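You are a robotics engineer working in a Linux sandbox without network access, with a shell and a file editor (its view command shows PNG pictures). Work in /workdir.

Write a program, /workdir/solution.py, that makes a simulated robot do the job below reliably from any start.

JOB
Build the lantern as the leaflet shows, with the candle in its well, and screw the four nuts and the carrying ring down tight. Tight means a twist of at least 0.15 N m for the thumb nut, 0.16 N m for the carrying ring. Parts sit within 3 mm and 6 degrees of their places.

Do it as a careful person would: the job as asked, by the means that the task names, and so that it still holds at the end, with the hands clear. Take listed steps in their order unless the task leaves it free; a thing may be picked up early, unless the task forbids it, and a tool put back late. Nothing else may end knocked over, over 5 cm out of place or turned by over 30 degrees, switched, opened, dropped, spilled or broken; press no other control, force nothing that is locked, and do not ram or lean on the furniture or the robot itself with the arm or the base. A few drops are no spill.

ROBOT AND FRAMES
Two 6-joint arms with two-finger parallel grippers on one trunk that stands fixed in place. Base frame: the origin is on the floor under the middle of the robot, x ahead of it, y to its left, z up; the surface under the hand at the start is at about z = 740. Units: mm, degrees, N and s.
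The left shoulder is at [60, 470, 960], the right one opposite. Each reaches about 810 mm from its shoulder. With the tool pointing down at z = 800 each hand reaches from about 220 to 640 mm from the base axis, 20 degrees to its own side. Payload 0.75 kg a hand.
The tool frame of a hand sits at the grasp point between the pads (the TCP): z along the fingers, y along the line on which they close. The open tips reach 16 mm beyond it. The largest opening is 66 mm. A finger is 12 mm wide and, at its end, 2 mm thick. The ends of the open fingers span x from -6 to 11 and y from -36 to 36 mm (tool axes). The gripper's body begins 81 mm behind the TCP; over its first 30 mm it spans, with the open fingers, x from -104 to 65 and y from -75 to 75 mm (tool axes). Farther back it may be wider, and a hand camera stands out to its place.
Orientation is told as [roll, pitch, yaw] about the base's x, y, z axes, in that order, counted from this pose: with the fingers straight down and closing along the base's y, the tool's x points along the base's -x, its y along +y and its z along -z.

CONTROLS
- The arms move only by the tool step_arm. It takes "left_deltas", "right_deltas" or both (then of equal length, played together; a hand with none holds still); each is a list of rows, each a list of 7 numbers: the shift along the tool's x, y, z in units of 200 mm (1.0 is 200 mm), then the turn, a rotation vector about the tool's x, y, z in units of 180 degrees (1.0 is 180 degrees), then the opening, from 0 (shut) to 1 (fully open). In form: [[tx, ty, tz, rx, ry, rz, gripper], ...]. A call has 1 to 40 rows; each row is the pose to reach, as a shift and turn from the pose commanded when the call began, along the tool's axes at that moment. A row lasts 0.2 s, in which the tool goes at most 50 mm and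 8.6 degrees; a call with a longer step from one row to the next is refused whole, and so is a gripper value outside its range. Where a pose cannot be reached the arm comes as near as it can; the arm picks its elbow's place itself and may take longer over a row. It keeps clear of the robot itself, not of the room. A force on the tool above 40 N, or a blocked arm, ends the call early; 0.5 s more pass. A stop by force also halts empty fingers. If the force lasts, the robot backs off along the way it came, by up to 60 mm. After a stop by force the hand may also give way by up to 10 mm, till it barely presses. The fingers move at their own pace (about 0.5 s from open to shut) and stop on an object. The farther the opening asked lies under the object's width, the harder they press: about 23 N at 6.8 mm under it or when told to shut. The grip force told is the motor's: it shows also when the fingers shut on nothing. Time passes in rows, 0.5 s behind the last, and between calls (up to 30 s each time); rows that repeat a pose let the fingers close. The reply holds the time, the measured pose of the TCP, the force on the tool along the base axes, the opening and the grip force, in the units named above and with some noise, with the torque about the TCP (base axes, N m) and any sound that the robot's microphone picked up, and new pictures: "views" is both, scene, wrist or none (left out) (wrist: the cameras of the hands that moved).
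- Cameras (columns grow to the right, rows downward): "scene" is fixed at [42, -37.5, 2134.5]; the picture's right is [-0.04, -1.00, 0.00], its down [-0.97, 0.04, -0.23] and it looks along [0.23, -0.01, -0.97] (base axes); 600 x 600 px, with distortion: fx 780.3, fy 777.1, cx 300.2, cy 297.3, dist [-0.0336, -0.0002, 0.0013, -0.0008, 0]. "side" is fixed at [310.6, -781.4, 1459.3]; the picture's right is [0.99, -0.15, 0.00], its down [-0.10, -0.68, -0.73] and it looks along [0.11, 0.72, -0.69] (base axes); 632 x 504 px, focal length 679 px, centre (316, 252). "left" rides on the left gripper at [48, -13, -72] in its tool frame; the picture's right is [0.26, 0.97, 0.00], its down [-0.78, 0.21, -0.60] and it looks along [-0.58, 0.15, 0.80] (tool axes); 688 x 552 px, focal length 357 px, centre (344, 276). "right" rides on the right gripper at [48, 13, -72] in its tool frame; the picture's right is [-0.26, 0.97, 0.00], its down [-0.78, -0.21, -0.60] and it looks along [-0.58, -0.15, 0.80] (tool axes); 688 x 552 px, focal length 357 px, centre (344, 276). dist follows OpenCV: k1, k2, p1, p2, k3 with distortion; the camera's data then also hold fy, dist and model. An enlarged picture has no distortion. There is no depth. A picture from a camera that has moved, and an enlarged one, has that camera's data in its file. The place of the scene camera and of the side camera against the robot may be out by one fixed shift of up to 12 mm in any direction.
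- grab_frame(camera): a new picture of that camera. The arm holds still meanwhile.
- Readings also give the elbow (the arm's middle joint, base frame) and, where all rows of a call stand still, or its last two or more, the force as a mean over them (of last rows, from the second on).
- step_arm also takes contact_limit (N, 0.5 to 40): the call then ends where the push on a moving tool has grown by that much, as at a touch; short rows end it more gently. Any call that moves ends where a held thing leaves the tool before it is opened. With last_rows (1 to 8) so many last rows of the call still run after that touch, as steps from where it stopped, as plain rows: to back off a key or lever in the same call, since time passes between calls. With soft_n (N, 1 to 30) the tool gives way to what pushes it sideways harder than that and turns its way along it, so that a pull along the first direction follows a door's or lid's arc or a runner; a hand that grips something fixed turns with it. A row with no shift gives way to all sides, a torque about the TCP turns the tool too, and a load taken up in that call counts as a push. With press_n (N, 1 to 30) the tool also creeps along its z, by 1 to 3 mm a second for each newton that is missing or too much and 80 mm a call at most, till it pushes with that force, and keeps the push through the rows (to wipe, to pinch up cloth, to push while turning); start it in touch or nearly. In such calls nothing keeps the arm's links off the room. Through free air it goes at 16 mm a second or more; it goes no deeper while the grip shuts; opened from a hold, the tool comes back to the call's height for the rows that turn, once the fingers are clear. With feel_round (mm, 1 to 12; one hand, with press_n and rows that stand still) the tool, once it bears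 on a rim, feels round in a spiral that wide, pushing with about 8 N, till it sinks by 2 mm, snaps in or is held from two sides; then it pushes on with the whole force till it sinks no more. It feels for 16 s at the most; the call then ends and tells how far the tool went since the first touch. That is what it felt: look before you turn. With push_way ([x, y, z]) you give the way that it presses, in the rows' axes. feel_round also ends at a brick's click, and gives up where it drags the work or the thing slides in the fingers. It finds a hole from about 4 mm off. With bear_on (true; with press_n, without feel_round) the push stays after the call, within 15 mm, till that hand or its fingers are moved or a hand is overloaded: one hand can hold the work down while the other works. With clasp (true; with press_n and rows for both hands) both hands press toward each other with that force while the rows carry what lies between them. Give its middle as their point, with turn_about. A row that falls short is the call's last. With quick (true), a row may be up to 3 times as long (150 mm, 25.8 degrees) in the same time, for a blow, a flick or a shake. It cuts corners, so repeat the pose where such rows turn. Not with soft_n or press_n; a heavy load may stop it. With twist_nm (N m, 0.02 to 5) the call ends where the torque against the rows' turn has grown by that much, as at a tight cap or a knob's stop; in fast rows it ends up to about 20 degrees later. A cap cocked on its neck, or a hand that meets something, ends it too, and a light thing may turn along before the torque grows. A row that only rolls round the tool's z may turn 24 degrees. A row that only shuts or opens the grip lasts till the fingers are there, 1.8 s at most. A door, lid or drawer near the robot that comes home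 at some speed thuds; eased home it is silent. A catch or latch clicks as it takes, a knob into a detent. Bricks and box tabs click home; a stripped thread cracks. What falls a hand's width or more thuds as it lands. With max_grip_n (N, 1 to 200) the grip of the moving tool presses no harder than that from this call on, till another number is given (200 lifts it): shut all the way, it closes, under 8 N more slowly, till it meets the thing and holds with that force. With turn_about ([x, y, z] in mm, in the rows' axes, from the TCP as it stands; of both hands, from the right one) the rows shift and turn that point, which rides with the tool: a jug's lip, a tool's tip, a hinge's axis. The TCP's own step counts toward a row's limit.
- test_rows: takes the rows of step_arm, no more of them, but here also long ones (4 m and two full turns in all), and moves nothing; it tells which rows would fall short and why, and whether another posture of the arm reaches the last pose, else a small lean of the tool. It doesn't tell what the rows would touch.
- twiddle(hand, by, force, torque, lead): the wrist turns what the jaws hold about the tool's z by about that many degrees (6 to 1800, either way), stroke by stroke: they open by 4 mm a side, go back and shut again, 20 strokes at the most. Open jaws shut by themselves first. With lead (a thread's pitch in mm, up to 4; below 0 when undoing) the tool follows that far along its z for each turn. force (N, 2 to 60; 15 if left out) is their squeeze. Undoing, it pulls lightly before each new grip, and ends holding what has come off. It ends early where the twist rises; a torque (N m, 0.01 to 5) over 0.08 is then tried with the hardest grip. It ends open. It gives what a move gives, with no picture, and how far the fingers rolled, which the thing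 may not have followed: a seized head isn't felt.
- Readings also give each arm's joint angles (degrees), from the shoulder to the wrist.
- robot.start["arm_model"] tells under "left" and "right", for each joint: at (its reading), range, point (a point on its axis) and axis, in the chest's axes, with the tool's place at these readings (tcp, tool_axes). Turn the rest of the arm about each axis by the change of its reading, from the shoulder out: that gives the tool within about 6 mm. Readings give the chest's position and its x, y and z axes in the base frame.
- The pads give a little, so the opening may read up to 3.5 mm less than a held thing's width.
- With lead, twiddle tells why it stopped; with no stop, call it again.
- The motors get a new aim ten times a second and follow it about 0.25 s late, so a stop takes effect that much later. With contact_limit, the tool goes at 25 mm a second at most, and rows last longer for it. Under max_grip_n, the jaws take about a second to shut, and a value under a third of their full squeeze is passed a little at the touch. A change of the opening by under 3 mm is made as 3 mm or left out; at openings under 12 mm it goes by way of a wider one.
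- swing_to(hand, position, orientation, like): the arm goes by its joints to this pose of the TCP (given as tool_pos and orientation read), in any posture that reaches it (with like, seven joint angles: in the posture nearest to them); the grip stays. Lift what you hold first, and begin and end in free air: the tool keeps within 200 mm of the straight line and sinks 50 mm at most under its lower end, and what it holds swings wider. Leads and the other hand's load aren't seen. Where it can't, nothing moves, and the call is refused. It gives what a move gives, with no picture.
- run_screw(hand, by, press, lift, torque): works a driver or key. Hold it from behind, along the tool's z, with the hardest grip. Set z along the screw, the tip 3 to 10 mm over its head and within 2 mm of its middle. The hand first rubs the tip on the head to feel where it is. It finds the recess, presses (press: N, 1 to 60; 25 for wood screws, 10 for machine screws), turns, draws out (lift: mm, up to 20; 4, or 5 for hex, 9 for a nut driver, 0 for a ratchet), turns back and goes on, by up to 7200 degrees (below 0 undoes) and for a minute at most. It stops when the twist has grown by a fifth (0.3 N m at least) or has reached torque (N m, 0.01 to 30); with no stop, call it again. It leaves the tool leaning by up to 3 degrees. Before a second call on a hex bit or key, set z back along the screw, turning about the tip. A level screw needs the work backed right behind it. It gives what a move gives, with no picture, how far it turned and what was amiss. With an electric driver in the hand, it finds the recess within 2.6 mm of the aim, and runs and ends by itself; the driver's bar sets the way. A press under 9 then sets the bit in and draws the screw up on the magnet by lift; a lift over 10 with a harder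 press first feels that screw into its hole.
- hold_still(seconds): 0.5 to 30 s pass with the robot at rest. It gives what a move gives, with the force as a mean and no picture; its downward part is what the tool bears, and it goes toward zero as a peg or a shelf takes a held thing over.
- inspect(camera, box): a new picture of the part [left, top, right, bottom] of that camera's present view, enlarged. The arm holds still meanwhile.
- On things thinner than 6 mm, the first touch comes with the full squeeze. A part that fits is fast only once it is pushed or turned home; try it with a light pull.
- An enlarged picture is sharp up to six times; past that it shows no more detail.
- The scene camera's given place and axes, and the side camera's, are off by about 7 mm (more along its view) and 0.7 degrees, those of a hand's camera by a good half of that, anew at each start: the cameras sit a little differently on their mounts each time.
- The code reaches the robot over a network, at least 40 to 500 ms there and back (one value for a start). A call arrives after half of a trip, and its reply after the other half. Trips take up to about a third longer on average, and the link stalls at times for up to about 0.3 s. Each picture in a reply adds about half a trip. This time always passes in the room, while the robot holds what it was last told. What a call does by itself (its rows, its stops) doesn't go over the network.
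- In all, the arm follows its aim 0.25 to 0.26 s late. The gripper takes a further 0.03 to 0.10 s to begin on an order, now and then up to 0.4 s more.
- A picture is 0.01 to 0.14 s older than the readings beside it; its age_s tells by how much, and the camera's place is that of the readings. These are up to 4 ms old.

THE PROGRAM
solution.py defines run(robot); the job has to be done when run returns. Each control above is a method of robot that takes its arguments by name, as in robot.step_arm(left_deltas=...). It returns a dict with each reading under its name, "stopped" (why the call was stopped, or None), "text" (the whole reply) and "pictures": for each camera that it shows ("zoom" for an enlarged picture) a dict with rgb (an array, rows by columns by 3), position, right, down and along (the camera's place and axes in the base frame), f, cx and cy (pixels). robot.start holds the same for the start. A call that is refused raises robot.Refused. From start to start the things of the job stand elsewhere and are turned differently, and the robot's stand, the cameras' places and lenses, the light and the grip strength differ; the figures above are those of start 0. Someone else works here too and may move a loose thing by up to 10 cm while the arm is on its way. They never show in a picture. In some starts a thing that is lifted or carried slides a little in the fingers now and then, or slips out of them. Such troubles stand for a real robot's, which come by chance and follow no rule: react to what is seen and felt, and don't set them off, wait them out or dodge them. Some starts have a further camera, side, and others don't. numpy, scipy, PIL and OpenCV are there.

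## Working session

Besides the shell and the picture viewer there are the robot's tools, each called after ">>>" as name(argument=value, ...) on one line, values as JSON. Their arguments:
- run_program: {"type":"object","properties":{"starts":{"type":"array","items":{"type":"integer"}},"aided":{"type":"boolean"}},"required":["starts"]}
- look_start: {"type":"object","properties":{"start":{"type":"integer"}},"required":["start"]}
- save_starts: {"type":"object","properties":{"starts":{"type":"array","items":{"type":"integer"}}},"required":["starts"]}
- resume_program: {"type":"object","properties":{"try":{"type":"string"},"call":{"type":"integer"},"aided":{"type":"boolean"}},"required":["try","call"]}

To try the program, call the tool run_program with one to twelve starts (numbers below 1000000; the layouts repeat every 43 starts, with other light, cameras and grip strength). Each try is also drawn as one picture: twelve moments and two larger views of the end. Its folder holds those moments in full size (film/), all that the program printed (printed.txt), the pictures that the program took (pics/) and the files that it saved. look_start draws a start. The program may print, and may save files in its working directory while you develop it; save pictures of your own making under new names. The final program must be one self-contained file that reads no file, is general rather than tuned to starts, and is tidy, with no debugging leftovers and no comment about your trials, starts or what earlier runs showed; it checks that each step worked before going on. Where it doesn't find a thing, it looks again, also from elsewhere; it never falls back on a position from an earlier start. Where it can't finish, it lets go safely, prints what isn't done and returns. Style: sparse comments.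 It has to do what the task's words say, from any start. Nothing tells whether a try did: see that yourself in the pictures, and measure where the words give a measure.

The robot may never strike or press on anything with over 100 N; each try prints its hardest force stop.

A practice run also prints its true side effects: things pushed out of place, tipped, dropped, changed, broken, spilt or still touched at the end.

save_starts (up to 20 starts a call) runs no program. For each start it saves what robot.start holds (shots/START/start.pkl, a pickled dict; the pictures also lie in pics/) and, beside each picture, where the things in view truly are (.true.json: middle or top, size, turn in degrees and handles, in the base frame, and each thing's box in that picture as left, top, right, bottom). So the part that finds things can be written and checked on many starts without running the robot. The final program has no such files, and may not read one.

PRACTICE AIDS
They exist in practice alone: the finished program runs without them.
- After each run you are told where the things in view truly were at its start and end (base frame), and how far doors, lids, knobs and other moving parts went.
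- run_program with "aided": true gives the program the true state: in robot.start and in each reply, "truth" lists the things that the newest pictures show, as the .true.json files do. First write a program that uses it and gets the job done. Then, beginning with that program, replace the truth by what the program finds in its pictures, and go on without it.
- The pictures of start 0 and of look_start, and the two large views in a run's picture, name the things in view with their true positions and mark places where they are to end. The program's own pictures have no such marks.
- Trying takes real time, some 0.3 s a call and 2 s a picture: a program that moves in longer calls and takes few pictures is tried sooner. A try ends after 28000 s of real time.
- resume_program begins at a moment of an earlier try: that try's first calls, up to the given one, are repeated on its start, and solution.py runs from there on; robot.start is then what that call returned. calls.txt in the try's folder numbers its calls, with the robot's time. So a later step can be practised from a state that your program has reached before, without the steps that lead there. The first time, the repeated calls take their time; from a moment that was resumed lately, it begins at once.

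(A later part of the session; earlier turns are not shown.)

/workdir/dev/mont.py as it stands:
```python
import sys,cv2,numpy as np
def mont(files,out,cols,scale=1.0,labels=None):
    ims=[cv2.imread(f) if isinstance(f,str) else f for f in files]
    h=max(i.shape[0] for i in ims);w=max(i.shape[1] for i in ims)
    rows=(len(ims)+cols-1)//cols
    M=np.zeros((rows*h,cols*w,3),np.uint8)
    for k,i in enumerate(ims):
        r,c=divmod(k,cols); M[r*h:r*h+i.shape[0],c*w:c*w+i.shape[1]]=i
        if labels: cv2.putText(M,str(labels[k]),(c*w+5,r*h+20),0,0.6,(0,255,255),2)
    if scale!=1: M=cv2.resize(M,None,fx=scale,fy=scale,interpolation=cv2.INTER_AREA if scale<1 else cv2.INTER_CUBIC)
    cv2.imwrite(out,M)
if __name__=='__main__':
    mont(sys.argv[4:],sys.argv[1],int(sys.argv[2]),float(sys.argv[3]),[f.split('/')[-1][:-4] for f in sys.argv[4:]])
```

View /workdir/runs/005_start0/film.png

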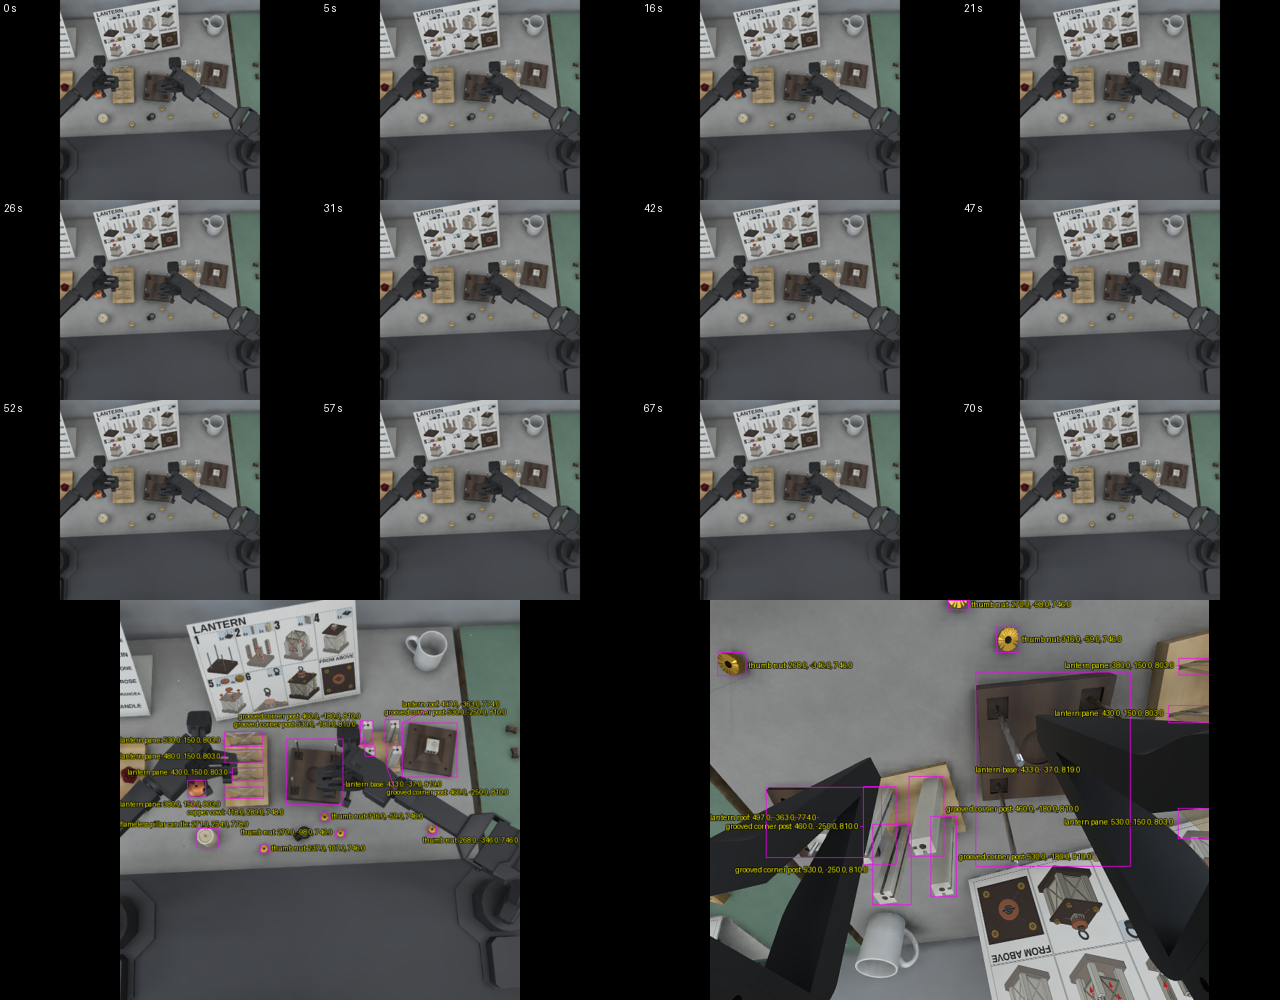

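```bash
cd /workdir; cat > dev/lib0.py <<'E'
import numpy as np, cv2, pickle, time
from scipy.spatial.transform import Rotation as Rot
np.set_printoptions(precision=2,suppress=True,linewidth=160)
R0=np.diag([-1.,1,-1])
def pose(p,R):
    T=np.eye(4);T[:3,:3]=R;T[:3,3]=p;return T
def rpy(o): return Rot.from_euler('xyz',o,degrees=True).as_matrix()@R0
def torpy(R): return Rot.from_matrix(R@R0).as_euler('xyz',degrees=True)
def rv(v): return Rot.from_rotvec(np.radians(v)).as_matrix()
def torv(R): return np.degrees(Rot.from_matrix(R).as_rotvec())
def inv(T): return pose(-T[:3,:3].T@T[:3,3],T[:3,:3].T)
def P(x,y,z,r=0,p=0,w=0): return pose([x,y,z],rpy([r,p,w]))
class Bot:
    def __init__(s,robot):
        s.r=robot; s.meas={}; s.cmd={}; s.g={}; s.log=[]; s.n=0
        s.upd(robot.start)
        for h in('left','right'): s.cmd[h]=s.meas[h].copy(); s.g[h]=robot.start[h+'_finger_gap']/66
    def upd(s,r):
        if 'left_tool_pos' in r:
            s.last=r
            for h in('left','right'): s.meas[h]=pose(r[h+'_tool_pos'],rpy(r[h+'_orientation']))
        return r
    def show(s,h,tag=''):
        r=s.last
        print(tag,r['time_s'],r['stopped'] or '',r[h+'_tool_pos'],r[h+'_orientation'],'F',r[h+'_contact_force'],'gap',r[h+'_finger_gap'])
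    def go(s,h,T,g=None,step=35,astep=7,hold=0,**k):
        g=s.g[h] if g is None else g; s.g[h]=g
        D=inv(s.cmd[h])@T; t=D[:3,3]; w=torv(D[:3,:3])
        n=int(max(1,np.ceil(np.linalg.norm(t)/step),np.ceil(np.linalg.norm(w)/astep)))
        if n+hold>40:
            s.go(h,s.cmd[h]@pose(t/2,rv(w/2)),g,step,astep); return s.go(h,T,g,step,astep,hold,**k)
        fr=[(i+1)/n for i in range(n)]+[1]*hold
        rows=[[*map(float,t*f/200),*map(float,w*f/180),float(g)] for f in fr]
        r=s.upd(s.r.step_arm(**{h+'_deltas':rows},**k))
        s.cmd[h]=T.copy() if not r['stopped'] else s.meas[h].copy()
        s.log.append(dict(h=h,cmd=T.copy(),r={a:b for a,b in r.items() if a!='pictures'}))
        return r
    def snap(s,cam,box=None,tag=''):
        r=s.r.grab_frame(camera=cam) if box is None else s.r.inspect(camera=cam,box=[int(b) for b in box])
        p=list(r['pictures'].values())[0]
        d=dict(pic=p,cam=cam,box=box,r={a:b for a,b in s.last.items() if a!='pictures'},truth=r.get('truth'),tag=tag,cmd={h:c.copy() for h,c in s.cmd.items()})
        pickle.dump(d,open(f's{s.n:03d}.pkl','wb')); cv2.imwrite(f's{s.n:03d}.png',p['rgb'][...,::-1]); s.n+=1
        return d
    def save(s): pickle.dump(s.log,open('log.pkl','wb'))
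E
cat > solution.py <<'E'
import sys; sys.path.insert(0,'/workdir/dev')
from lib0 import *
def run(robot):
    b=Bot(robot)
    b.go('left',P(250,450,1050)); b.go('right',P(250,-450,1050))
    b.snap('scene')
    for box in ([240,200,340,310],[350,170,450,270],[415,175,515,275],[145,190,255,320],[245,305,345,405]): b.snap('scene',box)
    r=robot.grab_frame(camera='right'); print(r.keys())
    h='right'
    for T in [P(330,-110,1000),P(380,-100,990,0,0,45),P(380,-100,950,0,0,45),P(380,-100,950,0,0,90),P(380,-100,950,0,0,135),P(380,-100,950,0,0,180),P(380,-100,950,0,0,90),P(380,-100,950,0,0,0),P(380,-100,950,0,0,-45),P(380,-100,950,0,0,-90),
        P(300,-60,950,0,0,0),P(300,-60,860,0,0,0),P(300,-60,860,0,-20,0),P(300,-60,860,0,20,0),P(300,-60,950,20,0,0),P(400,-60,950,20,0,0),P(430,-180,940,0,0,0),P(470,-215,920,0,0,0),P(470,-215,920,0,0,60),P(470,-215,920,0,0,-60),P(480,-360,920,0,0,0),P(480,-360,860,0,0,0),P(480,-360,860,0,0,70),P(330,-100,920,0,0,0)]:
        b.go(h,T,hold=2); b.show(h); b.snap(h)
    for g in (0.8,0.6,0.4,0.3,0.15,0.0):
        b.go(h,b.cmd[h],g,hold=3); b.show(h); b.snap(h)
    b.go(h,P(250,-450,1050),1)
    h='left'
    for T in [P(340,150,960),P(380,150,920,0,0,-90),P(430,170,920,0,0,-90),P(480,170,920,0,0,-90),P(380,150,920,0,0,90),P(330,60,950,0,0,-45),P(330,60,950,0,0,0),P(300,20,860,0,0,0),P(290,20,800,0,0,0)]:
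        b.go(h,T,hold=2); b.show(h); b.snap(h)
    b.save()
E
```

```text
(no output)
```

>>> run_program(starts=[0], aided=true)

```text
start 0: the program ran to its end; ended at 114 s after 88 calls; force stops 0; side effects: none; picture: runs/006_start0/film.png
truly, at the start (base frame, mm): lantern base middle [433.0, -37.0, 819.0], turned 172.0 degrees; grooved corner post middle [460.0, -180.0, 810.0], turned -90.0 degrees; lantern pane middle [380.0, 150.0, 803.0], turned -90.0 degrees; grooved corner post middle [530.0, -180.0, 810.0], turned 0.0 degrees; lantern pane middle [430.0, 150.0, 803.0], turned -90.0 degrees; grooved corner post middle [460.0, -250.0, 810.0], turned 0.0 degrees; lantern pane middle [480.0, 150.0, 803.0], turned -90.0 degrees; grooved corner post middle [530.0, -250.0, 810.0], turned 90.0 degrees; lantern pane middle [530.0, 150.0, 803.0], turned -90.0 degrees; flameless pillar candle middle [271.0, 254.0, 778.0], turned -132.0 degrees; lantern roof middle [497.0, -363.0, 774.0], turned 167.0 degrees; copper cowl middle [418.0, 289.0, 748.0], turned 6.0 degrees; thumb nut middle [316.0, -59.0, 746.0], turned 127.0 degrees; thumb nut middle [268.0, -346.0, 746.0], turned -88.0 degrees; thumb nut middle [237.0, 107.0, 746.0], turned 133.0 degrees; thumb nut middle [270.0, -98.0, 746.0], turned 33.0 degrees
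truly, at the end (base frame, mm): lantern base middle [433.0, -37.0, 819.0], turned 172.0 degrees; grooved corner post middle [460.0, -180.0, 810.0], turned -90.0 degrees; lantern pane middle [380.0, 150.0, 803.0], turned -90.0 degrees; grooved corner post middle [530.0, -180.0, 810.0], turned 0.0 degrees; lantern pane middle [430.0, 150.0, 803.0], turned -90.0 degrees; grooved corner post middle [460.0, -250.0, 810.0], turned 0.0 degrees; lantern pane middle [480.0, 150.0, 803.0], turned -90.0 degrees; grooved corner post middle [530.0, -250.0, 810.0], turned 90.0 degrees; lantern pane middle [530.0, 150.0, 803.0], turned -90.0 degrees; flameless pillar candle middle [271.0, 254.0, 778.0], turned -132.0 degrees; lantern roof middle [497.0, -363.0, 774.0], turned 167.0 degrees; copper cowl middle [418.0, 289.0, 748.0], turned 6.0 degrees; thumb nut middle [316.0, -59.0, 746.0], turned 127.0 degrees; thumb nut middle [268.0, -346.0, 746.0], turned -88.0 degrees; thumb nut middle [237.0, 107.0, 746.0], turned 133.0 degrees; thumb nut middle [270.0, -98.0, 746.0], turned 33.0 degrees
25.8  [379.9, -99.8, 951.8] [-0.2, -0.2, 90.2] F [0.1, 0.8, 0.0] gap 66.0
 29.7  [379.9, -99.9, 951.5] [0.1, -0.2, 0.4] F [-1.2, -0.4, -1.2] gap 66.0
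 32.3  [379.7, -99.8, 951.4] [0.2, 0.0, -44.7] F [-0.4, -0.6, -0.6] gap 66.0
 35.0  [379.6, -99.6, 951.3] [0.1, 0.2, -89.5] F [-1.2, -2.5, -0.3] gap 66.0
 38.8  [301.5, -60.6, 942.0] [-0.8, 0.5, -0.3] F [2.5, 3.5, -0.6] gap 66.0
 40.7  [302.7, -59.9, 865.4] [0.6, -0.4, -0.2] F [0.4, 0.2, 0.9] gap 66.0
 42.5  [300.3, -61.0, 852.4] [-1.0, -19.6, 0.4] F [2.5, 4.6, -0.3] gap 66.0
 45.0  [300.1, -60.0, 862.5] [0.3, 19.5, 0.3] F [-3.0, -1.7, 1.1] gap 66.0
 47.2  [301.0, -60.2, 944.5] [19.4, 0.4, 0.0] F [2.9, 3.7, 0.1] gap 66.0
 49.1  [399.6, -62.1, 952.4] [20.2, -0.1, 0.0] F [-2.4, -2.5, -1.8] gap 66.0
 51.1  [430.6, -178.4, 932.9] [-0.1, 0.9, -0.1] F [2.6, 2.7, -0.3] gap 66.0
 52.8  [467.8, -215.8, 921.7] [0.4, 0.4, -0.2] F [-2.2, -0.8, -0.5] gap 66.0
 55.8  [470.0, -214.5, 921.9] [0.4, -0.4, 59.8] F [0.8, 1.2, 1.5] gap 66.0
 60.7  [469.7, -214.8, 920.4] [0.0, 0.3, -60.1] F [-1.1, -0.6, 0.6] gap 66.0
 63.8  [478.7, -358.4, 912.5] [0.4, 1.1, -0.1] F [3.6, 1.2, -0.6] gap 66.0
 65.4  [481.2, -358.0, 864.1] [0.7, -0.4, -0.2] F [0.4, 0.9, 0.8] gap 66.0
 68.9  [479.8, -358.3, 861.1] [0.3, -0.6, 69.3] F [0.2, -0.2, 1.0] gap 66.0
 72.3  [329.8, -100.6, 920.9] [0.3, -0.2, 0.3] F [-1.5, -2.4, -0.2] gap 66.0
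 74.3  [330.0, -100.6, 920.7] [0.1, -0.2, 0.3] F [-2.6, -2.8, 0.0] gap 53.0
 76.1  [330.1, -100.5, 920.7] [0.2, -0.2, 0.3] F [-0.7, -1.0, -0.3] gap 40.0
 78.0  [330.2, -100.4, 920.6] [0.2, -0.2, 0.3] F [-0.6, -1.1, 0.2] gap 26.0
 79.6  [330.2, -100.3, 920.6] [0.2, -0.2, 0.3] F [-1.2, -1.3, -0.5] gap 20.0
 81.5  [330.3, -100.2, 920.7] [0.2, -0.2, 0.2] F [-0.6, -0.3, -0.7] gap 10.0
 83.1  [330.3, -100.0, 920.6] [0.3, -0.2, 0.3] F [0.0, 0.6, 0.5] gap 0.0
 89.2  [339.1, 151.8, 960.8] [-0.1, -0.3, -0.1] F [-1.4, 2.7, -0.6] gap 66.0
 93.0  [378.4, 150.7, 921.4] [0.1, 0.0, -89.9] F [-1.9, 1.2, 0.8] gap 66.0
 94.7  [429.3, 170.6, 921.3] [0.1, 0.0, -89.9] F [-2.4, 2.3, -1.0] gap 66.0
 96.3  [480.0, 170.7, 921.5] [0.0, 0.0, -89.8] F [-3.6, 1.5, -0.5] gap 66.0
 102.8  [381.2, 151.0, 913.7] [0.7, -0.7, 90.1] F [2.0, -2.8, -1.2] gap 66.0
 108.0  [330.7, 61.2, 951.0] [0.2, -0.1, -44.8] F [-1.8, 3.6, -0.8] gap 66.0
 110.6  [330.6, 60.9, 951.0] [0.1, -0.2, 0.1] F [-2.0, 2.4, -0.3] gap 66.0
 112.5  [302.0, 20.7, 864.9] [-0.1, -0.5, 0.1] F [0.6, -0.8, 2.0] gap 66.0
 114.1  [293.3, 19.3, 805.5] [-0.2, -0.5, 0.0] F [0.4, 0.7, 1.5] gap 66.0
```

```bash
cd /workdir; D=runs/006_start0; head -1 $D/printed.txt; python3 dev/mont.py view/a.png 3 1 $D/s00{0,1,2,3,4,5}.png;  python3 dev/mont.py view/b.png 3 0.9 $D/s0{06,08,13,17,23,27,33,37,44}.png
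```

```text
dict_keys(['stopped', 'text', 'taken', 'truth', 'pictures'])
```

View /workdir/view/a.png

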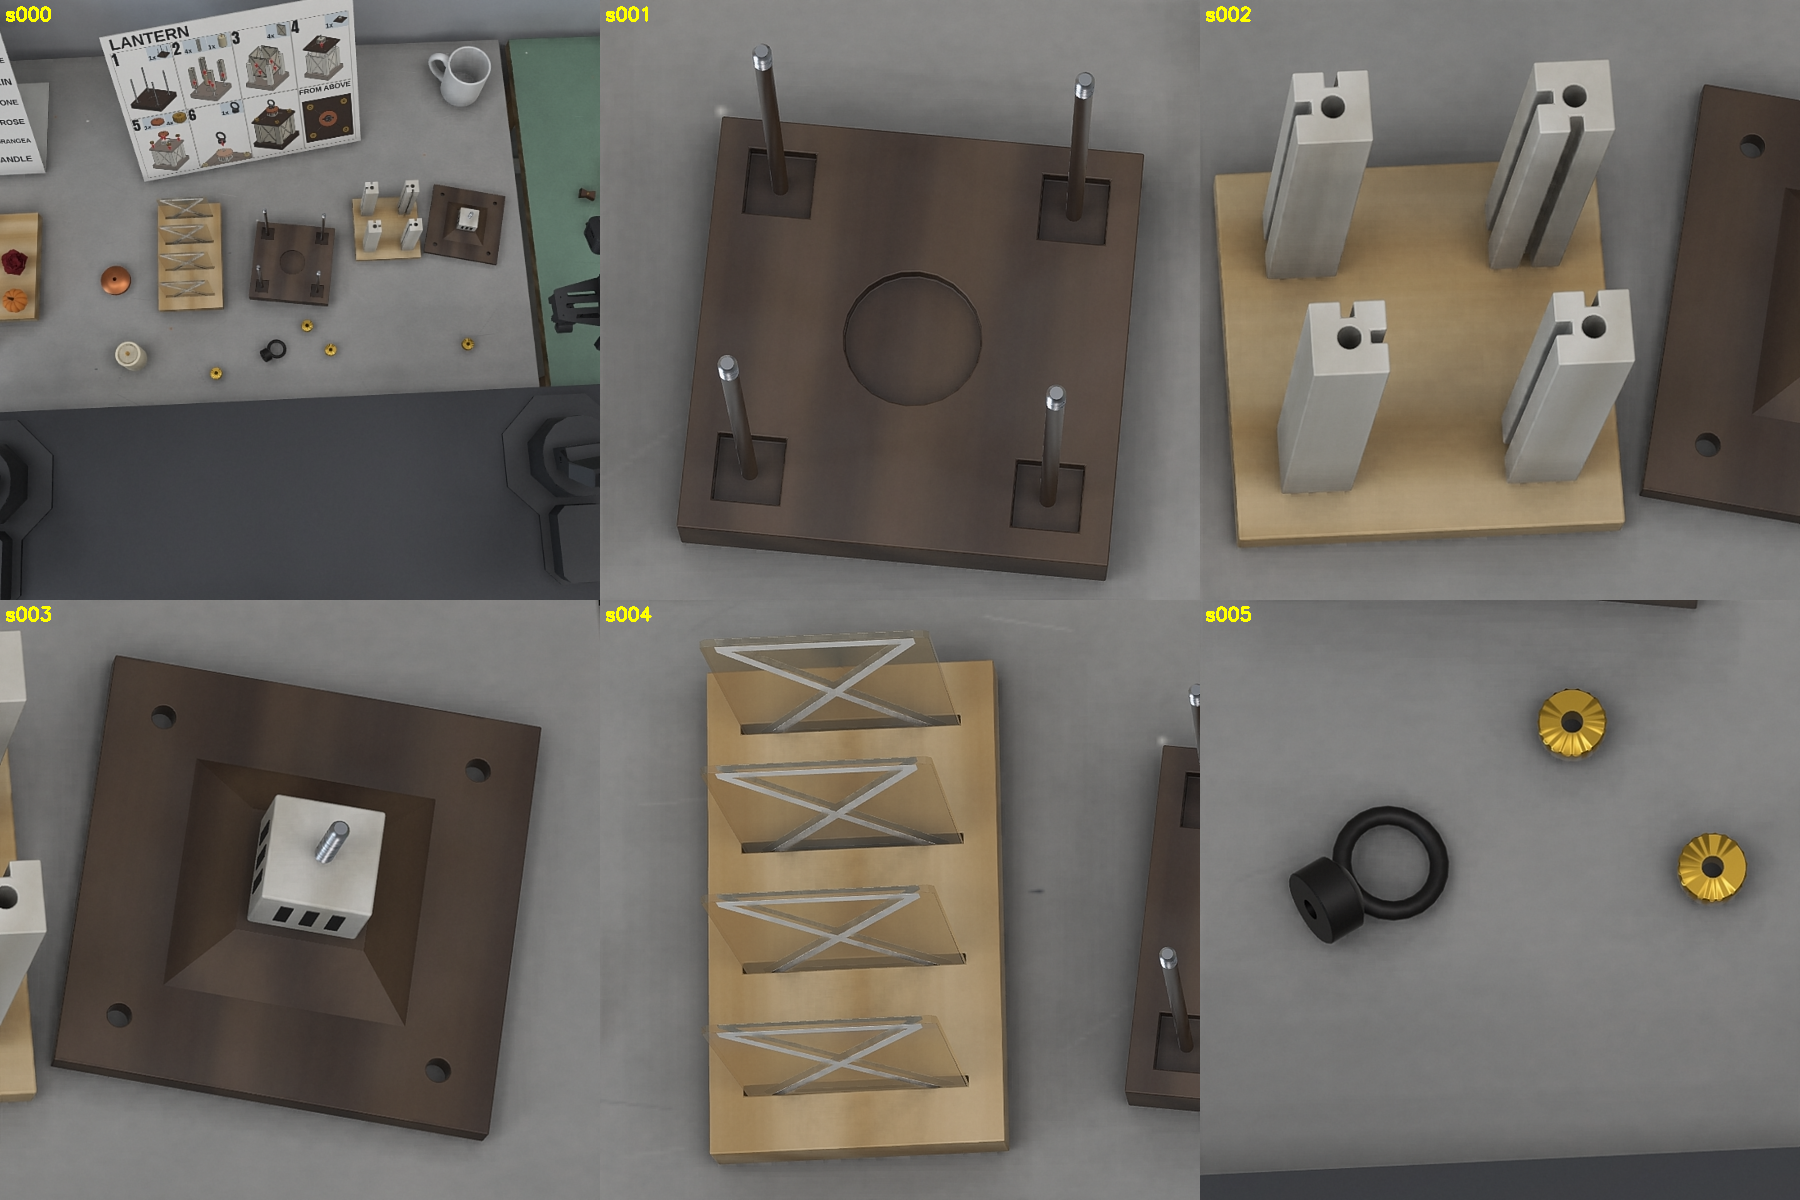

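View /workdir/view/b.png

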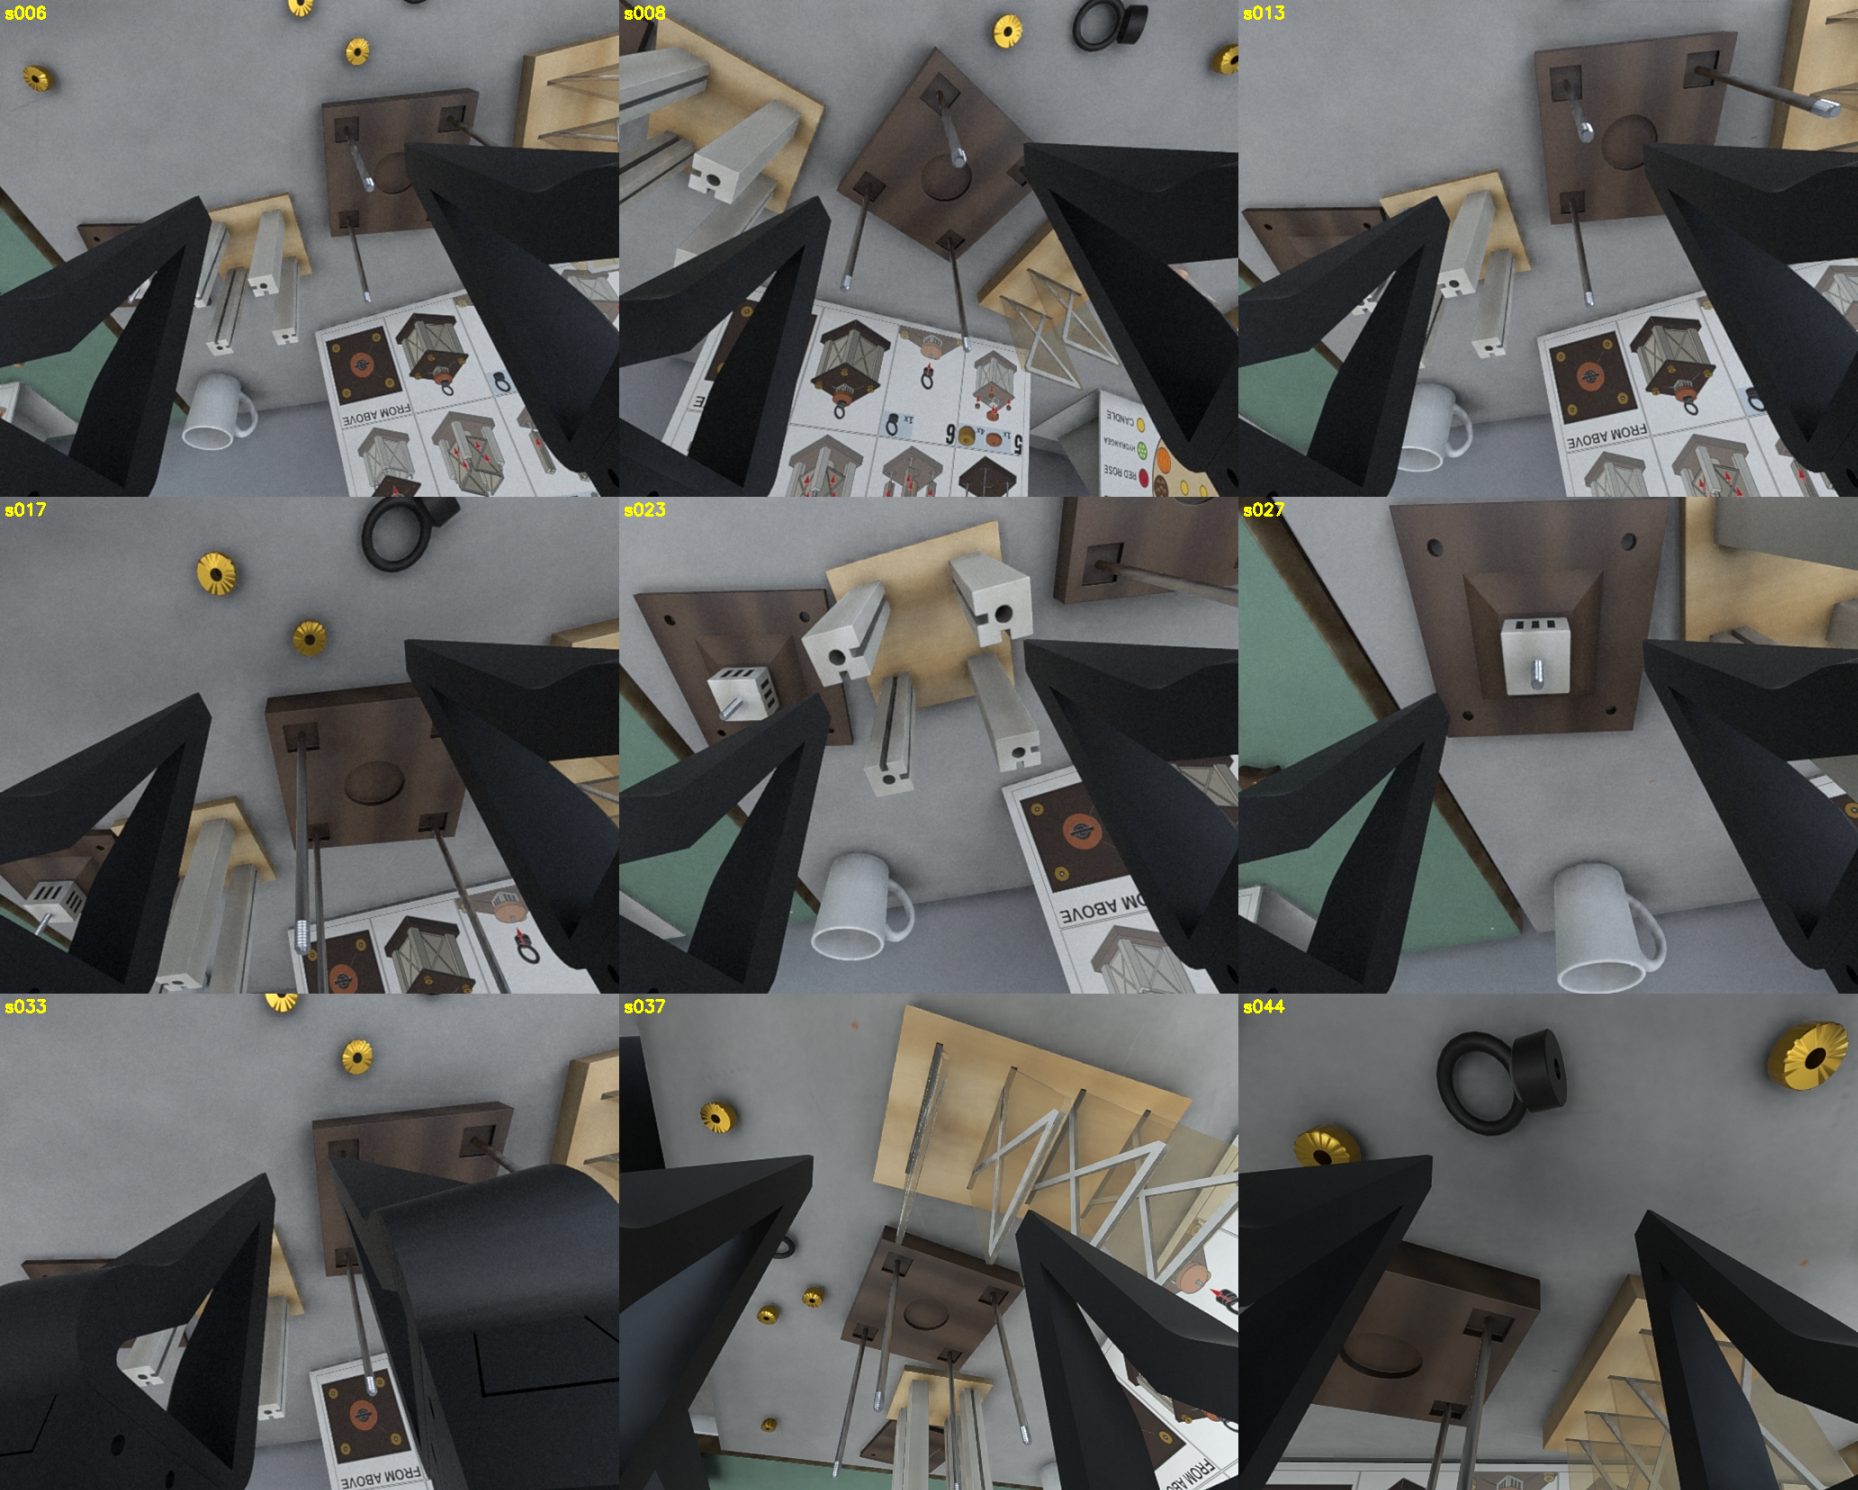

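```bash
cd /workdir; cat > dev/t1.py <<'E'
import sys; sys.path.insert(0,'dev')
from lib0 import *
for s in range(0,46,3):
    d=pickle.load(open(f'shots/{s}/start.pkl','rb'))
    o=[]
    for h in('left','right'):
        p=d['pictures'][h]; T=pose(d[h+'_tool_pos'],rpy(d[h+'_orientation']))
        C=inv(T)@pose(p['position'],np.array([p['right'],p['down'],p['along']]).T)
        o.append(f"{C[:3,3].round(1)} {C[:3,2].round(2)} f{p['f']} {p['rgb'].shape[:2]} {p.get('dist','')}")
    p=d['pictures']['scene']
    print(s,o[1],o[0][:20],'| scene',p['f'],p['rgb'].shape[:2],p.get('model'),p.get('dist'),p['along'], d['left_tool_pos'],d['right_tool_pos'])
print(set((pickle.load(open(f'shots/{s}/start.pkl','rb'))['pictures'][c].get('model'),c) for s in range(46) for c in ('scene','left','right','side')))
for s in (0,1,2):
    m=pickle.load(open(f'shots/{s}/start.pkl','rb'))['arm_model']['right']; P_=np.array(m['point']); print(np.linalg.norm(np.diff(np.vstack([P_,m['tcp']]),axis=0),axis=1),m['range'])
E
python3 dev/t1.py
```

```text
0 [ 49.3  13.4 -71.7] [-0.58 -0.15  0.8 ] f356.8 (552, 688)  [ 48.  -12.9 -72.6]  | scene 780.3 (600, 600) radial [-0.03 -0.    0.   -0.    0.  ] [ 0.23 -0.01 -0.97] [366.3, 200.3, 1003.0] [334.7, -112.3, 1027.8]
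3 [ 47.6  12.6 -72. ] [-0.58 -0.15  0.8 ] f356.8 (552, 688)  [ 48.7 -12.8 -72.6]  | scene 759.5 (600, 600) radial [-0.03 -0.    0.   -0.    0.  ] [ 0.3  -0.26 -0.92] [268.4, 106.7, 1064.5] [323.4, -140.3, 1063.1]
6 [ 49.5  12.6 -72. ] [-0.58 -0.15  0.8 ] f356.8 (552, 688)  [ 46.2 -11.9 -70.8]  | scene 689.7 (600, 600) radial [-0.03 -0.    0.   -0.    0.  ] [-0.14  0.06 -0.99] [271.1, 101.5, 1074.9] [318.1, -725.3, 1053.6]
9 [ 49.5  12.9 -71.7] [-0.58 -0.15  0.8 ] f356.8 (552, 688)  [ 48.1 -12.6 -72.7]  | scene 780.3 (600, 600) radial [-0.03 -0.    0.   -0.    0.  ] [ 0.14  0.32 -0.94] [366.4, 249.0, 1003.6] [343.3, -76.9, 992.0]
12 [ 44.   12.7 -66. ] [-0.58 -0.15  0.8 ] f356.8 (552, 688)  [ 48.4 -13.4 -72.6]  | scene 738.1 (600, 600) radial [-0.03 -0.    0.   -0.    0.  ] [ 0.09 -0.24 -0.97] [333.7, 113.7, 987.5] [370.3, -192.6, 1003.9]
15 [ 48.4  13.6 -71.7] [-0.58 -0.15  0.8 ] f356.8 (552, 688)  [ 48.1 -13.1 -72.8]  | scene 562.0 (600, 600) radial [-0.03 -0.    0.   -0.    0.  ] [ 0.17  0.28 -0.95] [377.2, 179.0, 1011.6] [324.6, -718.2, 1051.7]
18 [ 49.1  12.1 -71.6] [-0.58 -0.15  0.8 ] f356.8 (552, 688)  [ 48.3 -12.1 -73. ]  | scene 628.8 (600, 600) radial [-0.03 -0.    0.   -0.    0.  ] [ 0.15  0.09 -0.98] [281.0, 64.4, 1045.0] [443.8, -393.7, 984.3]
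21 [ 49.   12.7 -71.9] [-0.58 -0.15  0.8 ] f356.8 (552, 688)  [ 48.2 -13.  -72.6]  | scene 724.4 (600, 600) radial [-0.03 -0.    0.   -0.    0.  ] [ 0.3   0.74 -0.6 ] [328.5, 129.5, 1032.7] [334.5, -111.5, 1029.8]
24 [ 49.4  12.8 -71.6] [-0.58 -0.15  0.8 ] f356.8 (552, 688)  [ 47.6 -12.6 -72.9]  | scene 780.3 (600, 600) radial [-0.03 -0.    0.   -0.    0.  ] [ 0.29 -0.23 -0.93] [332.8, 116.9, 996.3] [367.0, -197.4, 1008.8]
27 [ 49.1  13.2 -72. ] [-0.58 -0.15  0.8 ] f356.8 (552, 688)  [ 48.  -12.7 -72.8]  | scene 592.8 (600, 600) radial [-0.03 -0.    0.   -0.    0.  ] [ 0.2  -0.13 -0.97] [338.1, 100.6, 1015.1] [262.2, -121.0, 1090.8]
30 [ 48.4  11.8 -71.9] [-0.58 -0.15  0.8 ] f356.8 (552, 688)  [ 48.8 -12.3 -73. ]  | scene 738.9 (600, 600) radial [-0.03 -0.    0.   -0.    0.  ] [-0.1   0.33 -0.94] [327.8, 132.3, 1058.8] [367.6, -197.5, 1022.4]
33 [ 49.2  12.7 -71.8] [-0.58 -0.15  0.8 ] f356.8 (552, 688)  [ 48.1 -12.8 -72.7]  | scene 780.3 (600, 600) radial [-0.03 -0.    0.   -0.    0.  ] [-0.24 -0.07 -0.97] [310.0, 169.9, 1081.5] [328.2, -129.1, 1053.7]
36 [ 49.4  13.2 -71.7] [-0.58 -0.15  0.8 ] f356.8 (552, 688)  [ 47.8 -12.4 -72.9]  | scene 761.2 (600, 600) radial [-0.03 -0.    0.   -0.    0.  ] [-0.13  0.01 -0.99] [342.3, 83.8, 1031.4] [318.7, -150.3, 1045.6]
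39 [ 48.4  13.8 -71.3] [-0.58 -0.15  0.8 ] f356.8 (552, 688)  [ 48.5 -13.1 -72.6]  | scene 582.1 (600, 600) radial [-0.03 -0.    0.   -0.    0.  ] [ 0.19  0.05 -0.98] [346.8, 233.4, 1065.1] [342.4, -82.8, 1038.2]
42 [ 48.9  12.3 -71.9] [-0.58 -0.15  0.8 ] f356.8 (552, 688)  [ 48.2 -12.5 -72.8]  | scene 696.9 (600, 600) radial [-0.03 -0.    0.   -0.    0.  ] [-0.15  0.01 -0.99] [409.7, 239.5, 977.9] [346.6, -66.8, 1021.7]
45 [ 47.4  12.2 -71.8] [-0.58 -0.15  0.8 ] f356.8 (552, 688)  [ 48.9 -12.9 -72.8]  | scene 543.5 (600, 600) radial [-0.03 -0.    0.   -0.    0.  ] [-0.11 -0.15 -0.98] [319.2, 151.4, 1068.7] [277.0, -80.7, 1054.2]
{(None, 'right'), (None, 'left'), ('radial', 'scene'), (None, 'side')}
[ 48.1    0.   305.85 199.92 100.07 104.71  95.01] [[-175.0, 175.0], [-104.0, 70.0], [0.0, 0.0], [2.0, 178.0], [-175.0, 175.0], [-105.0, 126.0], [-175.0, 175.0]]
[ 48.     0.   305.82 199.99 100.04 104.81  95.01] [[-175.0, 175.0], [-104.0, 70.0], [0.0, 0.0], [2.0, 178.0], [-175.0, 175.0], [-105.0, 126.0], [-175.0, 175.0]]
[ 48.     0.   305.84 200.01 100.01 104.72  95.01] [[-175.0, 175.0], [-104.0, 70.0], [0.0, 0.0], [2.0, 178.0], [-175.0, 175.0], [-105.0, 126.0], [-175.0, 175.0]]
```

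```bash
cd /workdir; cat > dev/vis0.py <<'E'
from lib0 import *
X,Y,Z=np.eye(3)
def unit(v): v=np.asarray(v,float); return v/np.linalg.norm(v,axis=-1,keepdims=True)
def tf(T,P): return np.asarray(P,float)@T[:3,:3].T+T[:3,3]
def flat(x,y,z,w): return pose([x,y,z],rv([0,0,w]))
class View:
    def __init__(s,p):
        s.rgb=p['rgb']; s.img=cv2.GaussianBlur(p['rgb'].astype(np.float32),(0,0),0.6)
        U,_,V=np.linalg.svd(np.array([p['right'],p['down'],p['along']]).T)
        s.T=pose(p['position'],U@V); s.f=np.array([p['f'],p.get('fy',p['f'])]); s.c=np.array([p['cx'],p['cy']])-0.5
        s.h,s.w=s.rgb.shape[:2]; s.dist=p.get('dist')
    def px(s,Pc):
        x=Pc[...,:2]/np.maximum(Pc[...,2:],1e-3)
        if s.dist is not None:
            k1,k2,p1,p2,k3=s.dist; a,b=x[...,0],x[...,1]; r=np.minimum(a*a+b*b,2); k=1+r*(k1+r*(k2+r*k3))
            x=np.stack([a*k+2*p1*a*b+p2*(r+2*a*a),b*k+p1*(r+2*b*b)+2*p2*a*b],-1)
        return x*s.f+s.c
    def proj(s,P,T=None): return s.px(tf(inv(s.T if T is None else T),P))
    def hit(s,uv,z):
        d=np.append((np.array(uv)-s.c)/s.f,1)@s.T[:3,:3].T; o=s.T[:3,3]; return o+d*(z-o[2])/d[2]
class Shape:
    def __init__(s): s.e=[]; s.solids=[]; s.rounds=[]
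    def line(s,a,b,n1,n2,n=None,step=4):
        a,b=np.array(a,float),np.array(b,float); L=np.linalg.norm(b-a); n=n or max(2,int(round(L/step)))
        for t in (np.arange(n)+.5)/n: s.e.append([a+(b-a)*t,(b-a)/L,n1,n2])
    def loop(s,pts,z,up=Z,out=True,**k):
        for a,b in zip(pts,pts[1:]+pts[:1]):
            d=unit(np.subtract(b,a)); nn=np.array([d[1],-d[0],0])
            s.line([*a,z],[*b,z],nn if up is None else up,nn if out else up,**k)
    def circle(s,c,r,n,up=Z,out=True):
        for a in np.arange(n)*2*np.pi/n:
            d=np.array([np.cos(a),np.sin(a),0]); s.e.append([c+r*d,np.cross(Z,d),d if up is None else up,d if out else up])
    def rod(s,c,r,z0,z1,n):
        for z in np.linspace(z0,z1,n): s.rounds.append([c[0],c[1],z,r])
    def solid(s,lo,hi): s.solids.append((np.vstack([np.eye(3),-np.eye(3)]),np.r_[hi,-np.array(lo,float)]))
def sq(h,c=(0,0),hy=None):
    hy=hy or h; return [(c[0]-h,c[1]-hy),(c[0]+h,c[1]-hy),(c[0]+h,c[1]+hy),(c[0]-h,c[1]+hy)]
CORN=[(1,1),(-1,1),(-1,-1),(1,-1)]
D0=dict(bt=20.,rs=50.,sk=11.6,well=23.2,rr=3.,rtop=157.,pw=11.,bore=3.5,gw=2.1,gd=5.,bx=60.,by=60.,rx=105.,ry=55.,rt=20.,sl=44.5,sw=2.3,
        fh=68.,ft=6.,hole=3.8,ch=17.,ct=46.,py=38.,stud=3.,bt2=10.,bo=0.,ro=0.,sr=50.)
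def base(d):
    s=Shape(); t=d['bt']; s.loop(sq(72),t); s.solid([-72,-72,0],[72,72,t]); s.circle(np.array([0,0,t]),d['well'],24,out=False)
    for a,b in CORN:
        c=(a*d['rs'],b*d['rs']); s.loop(sq(d['sk'],(a*d['sr'],b*d['sr'])),t,out=False,n=5); s.rod(c,d['rr'],t+30,140,16); s.solid([c[0]-2,c[1]-2,t],[c[0]+2,c[1]+2,157])
    return s
def post(d):
    s=Shape(); w,g,k=d['pw'],d['gw'],d['pw']-d['gd']
    s.loop([(-w,-w),(w,-w),(w,-g),(k,-g),(k,g),(w,g),(w,w),(g,w),(g,k),(-g,k),(-g,w),(-w,w)],120,step=3)
    s.circle(np.array([0,0,120.]),d['bore'],12,out=False); s.solid([-w,-w,0],[w,w,120])
    for a,b in CORN: s.line([a*w,b*w,0],[a*w,b*w,120],a*X,b*Y,step=8)
    for a in(-g,g): s.line([w,a,0],[w,a,120],X,X,step=12); s.line([a,w,0],[a,w,120],Y,Y,step=12)
    return s
def board(d):
    s=Shape(); s.loop(sq(d['bx'],(0,0),d['by']),d['bt2']); s.solid([-d['bx'],-d['by'],0],[d['bx'],d['by'],10]); return s
def rack(d):
    s=Shape(); s.loop(sq(d['rx'],(d['ro'],0),d['ry']),d['rt']); s.solid([-d['rx'],-d['ry'],0],[d['rx'],d['ry'],d['rt']])
    for x in(-75,-25,25,75): s.solid([x-1.5,-43.5,6],[x+1.5,43.5,119.5])
    return s
def roof(d):
    s=Shape(); s.loop(sq(d['fh']),d['ft']); s.solid([-68,-68,0],[68,68,d['ft']])
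    for a,b in CORN: s.circle(np.array([a*d['rs'],b*d['rs'],d['ft']]),d['hole'],10,out=False)
    s.loop(sq(d['ch']),d['ct'],step=3); s.solid([-d['ch'],-d['ch'],0],[d['ch'],d['ch'],d['ct']]); s.rod((0,0),d['stud'],d['ct']+4,65,5)
    return s
def samples(sh,T,eye):
    e=tf(inv(T),eye); P,G,ok=[],[],[]
    if sh.e:
        E=np.array(sh.e); v=unit(e-E[:,0]); P.append(E[:,0]); G.append(E[:,1]); ok.append(np.maximum((v*E[:,2]).sum(1),(v*E[:,3]).sum(1))>0.05)
    if sh.rounds:
        Rr=np.array(sh.rounds); v=e[:2]-Rr[:,:2]; L=np.linalg.norm(v,axis=1); c=np.clip(Rr[:,3]/L,0,1); v/=L[:,None]; n=v[:,::-1]*[-1,1]
        for sg in(1,-1):
            P.append(np.c_[Rr[:,:2]+Rr[:,3:]*(c[:,None]*v+sg*np.sqrt(1-c*c)[:,None]*n),Rr[:,2]]); G.append(np.tile(Z,(len(Rr),1))); ok.append(c<0.5)
    return tf(T,np.vstack(P)),np.vstack(G)@T[:3,:3].T,np.concatenate(ok)
def hidden(P,eye,bodies):
    h=np.zeros(len(P),bool)
    for sh,T in bodies:
        Ti=inv(T); p=tf(Ti,P); e=tf(Ti,eye); d=e-p; L=np.linalg.norm(d,axis=1); d/=L[:,None]
        for N,o in sh.solids:
            den=d@N.T; num=(o-0.1)-p@N.T
            with np.errstate(all='ignore'): t=num/den
            h|=np.maximum(np.where(den<0,t,-1e9).max(1),0.8)<np.minimum(np.where(den>=0,t,1e9).min(1),L)
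    return h
def profiles(v,uv,n,R):
    o=np.arange(-R-1,R+1.01,0.5); t=n[:,::-1]*[-1,1]; acc=0
    for a in(-1.5,0,1.5):
        q=(uv+a*t)[:,None]+o[None,:,None]*n[:,None]; q=q.astype(np.float32)
        acc=acc+cv2.remap(v.img,q[...,0],q[...,1],cv2.INTER_CUBIC,borderMode=cv2.BORDER_REPLICATE)/3
    g=np.linalg.norm(acc[:,3:-1]-acc[:,1:-3],axis=2)/np.sqrt(3); return o[2:-2],g,acc[:,2:-2].mean(2)
def look(v,T,bodies,mask=None):
    eye=T[:3,3]; S=[samples(sh,B,eye) for sh,B in bodies]
    P,G,ok=[np.concatenate([s[k] for s in S]) for k in range(3)]
    Pc=tf(inv(T),P); uv=v.px(Pc); t=v.proj(P+G*0.1,T)-uv; L=np.linalg.norm(t,axis=1); t/=L[:,None]+1e-9; n=t[:,::-1]*[1,-1]
    ok&=(Pc[:,2]>20)&(uv>3).all(1)&(uv<[v.w-4,v.h-4]).all(1)&(L*10*Pc[:,2]/v.f[0]>0.15)
    if mask is not None: ok[ok]&=~mask[uv[ok,1].astype(int),uv[ok,0].astype(int)]
    ok[ok]&=~hidden(P[ok],eye,bodies)
    return P,uv,n,ok
def draw(v,T,bodies,mask=None,k=2):
    P,uv,n,ok=look(v,T,bodies,mask); im=cv2.resize(v.rgb[...,::-1],None,fx=k,fy=k,interpolation=cv2.INTER_CUBIC)
    for p in uv[ok]: cv2.circle(im,tuple(np.round((p+.5)*k-.5).astype(int).tolist()),1,(0,0,255),-1)
    return im
def peaks(o,g,d,sig):
    pk=(g[:,1:-1]>=g[:,:-2])&(g[:,1:-1]>g[:,2:]); sc=np.where(pk,np.minimum(g[:,1:-1],10)*np.exp(-0.5*((o[1:-1]-d[:,None])/sig)**2),0)
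    k=sc.argmax(1)+1; i=np.arange(len(g)); a,b,c=g[i,k-1],g[i,k],g[i,k+1]
    return o[k]+0.25*(a-c)/np.minimum(a-2*b+c,-1e-6)*(sc.max(1)>0),np.where(sc.max(1)>0,b,0)
def nudge(T,x): return pose(T[:3,3]+x[:3],rv(x[3:])@T[:3,:3])
def locate(v,T,bodies,sp,mask=None,R=40,rng=np.random.default_rng(0),N=3000):
    for R_,f in((R,1),(R/2,.5),(R/4,.2),(4,.08),(3,0),(2,0)):
        P,uv,n,ok=look(v,T,bodies,mask); P,uv,n=P[ok],uv[ok],n[ok]
        if len(P)<10: return T,0,0
        J=np.stack([((v.proj(P,nudge(T,e*.01))-uv)*n).sum(1)*100 for e in np.eye(6)],1)
        o,g,_=profiles(v,uv,n,int(R_)+2); x=np.zeros(6)
        if f:
            gs=cv2.GaussianBlur(g/(g+6),(0,0),sigmaX=max(1,R_/6),sigmaY=0.01); gs-=gs.mean(1,keepdims=True); C=np.diag(sp*f)
            mu=x
            for it in range(4):
                xs=mu+rng.standard_normal((N//3,6))@C; xs[0]=mu
                k=np.clip(np.round((xs@J.T-o[0])*2).astype(int),0,len(o)-1); sc=gs[np.arange(len(P)),k].sum(1)
                top=xs[np.argsort(-sc)[:20]]; mu=top[0]; C=np.linalg.cholesky(np.cov(top.T)*0.7+np.diag(sp*f*.05)**2).T
            x=mu
        for sig in (2,1.5,1,1):
            d,s=peaks(o,g,J@x,sig); w=(s>2)*s/(s+6)/(1+((d-J@x)/(sig*.4))**2)**2
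            x=np.linalg.solve(J.T@(w[:,None]*J)*10+np.diag(1/sp**2),J.T@(w*d)*10)
        T=nudge(T,x)
    good=(abs(d-J@x)<0.7)&(s>3)
    return T,good.mean(),len(P)
def darkmask(v):
    m=(cv2.GaussianBlur(v.img,(0,0),2)[...,0]<48).astype(np.uint8); m=cv2.morphologyEx(m,cv2.MORPH_OPEN,np.ones((9,9)))
    n,l=cv2.connectedComponents(m); keep=set(l[-1])|set(l[:,0])|set(l[:,-1]); m=np.isin(l,[k for k in keep if k]).astype(np.uint8)
    return cv2.dilate(m,np.ones((9,9)))>0
def world(d,b=(433,-37,172),r=(497,-363,167)):
    B=[(base(d),flat(b[0],b[1],740,b[2])),(board(d),flat(495,-215,740,0)),(rack(d),flat(455,150,740,0)),(roof(d),flat(r[0],r[1],740,r[2]))]
    p=post(d)
    return B+[(p,flat(x,y,750,w)) for x,y,w in((460,-180,-90),(530,-180,0),(460,-250,0),(530,-250,90))]
E
cat > dev/t2.py <<'E'
import sys; sys.path.insert(0,'dev')
from vis0 import *; from mont import mont
ims=[]
for i in (1,2,3,4):
    v=View(pickle.load(open(f'runs/006_start0/s{i:03d}.pkl','rb'))['pic']); W=world(D0)
    T,q,n=locate(v,v.T,W,np.array([3,3,3,.5,.5,.5]),R=80); print(i,q,n,(T[:3,3]-v.T[:3,3]),torv(T[:3,:3]@v.T[:3,:3].T)); ims.append(draw(v,T,W,k=1))
mont(ims,'view/a.png',2)
E
time python3 dev/t2.py
```

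```text
1 0.7621621621621621 370 [-5.54  0.37 -8.75] [ 0.16 -0.31 -0.51]
2 0.7033492822966507 627 [5.06 1.53 2.31] [ 0.12  0.19 -0.53]
3 0.7105263157894737 304 [11.91 -0.05 -3.77] [ 0.15  0.38 -0.58]
4 0.319634703196347 219 [ -1.68  -0.42 -11.06] [-0.22 -0.26  1.03]
real	0m1.590s
user	0m1.918s
sys	0m0.141s
```

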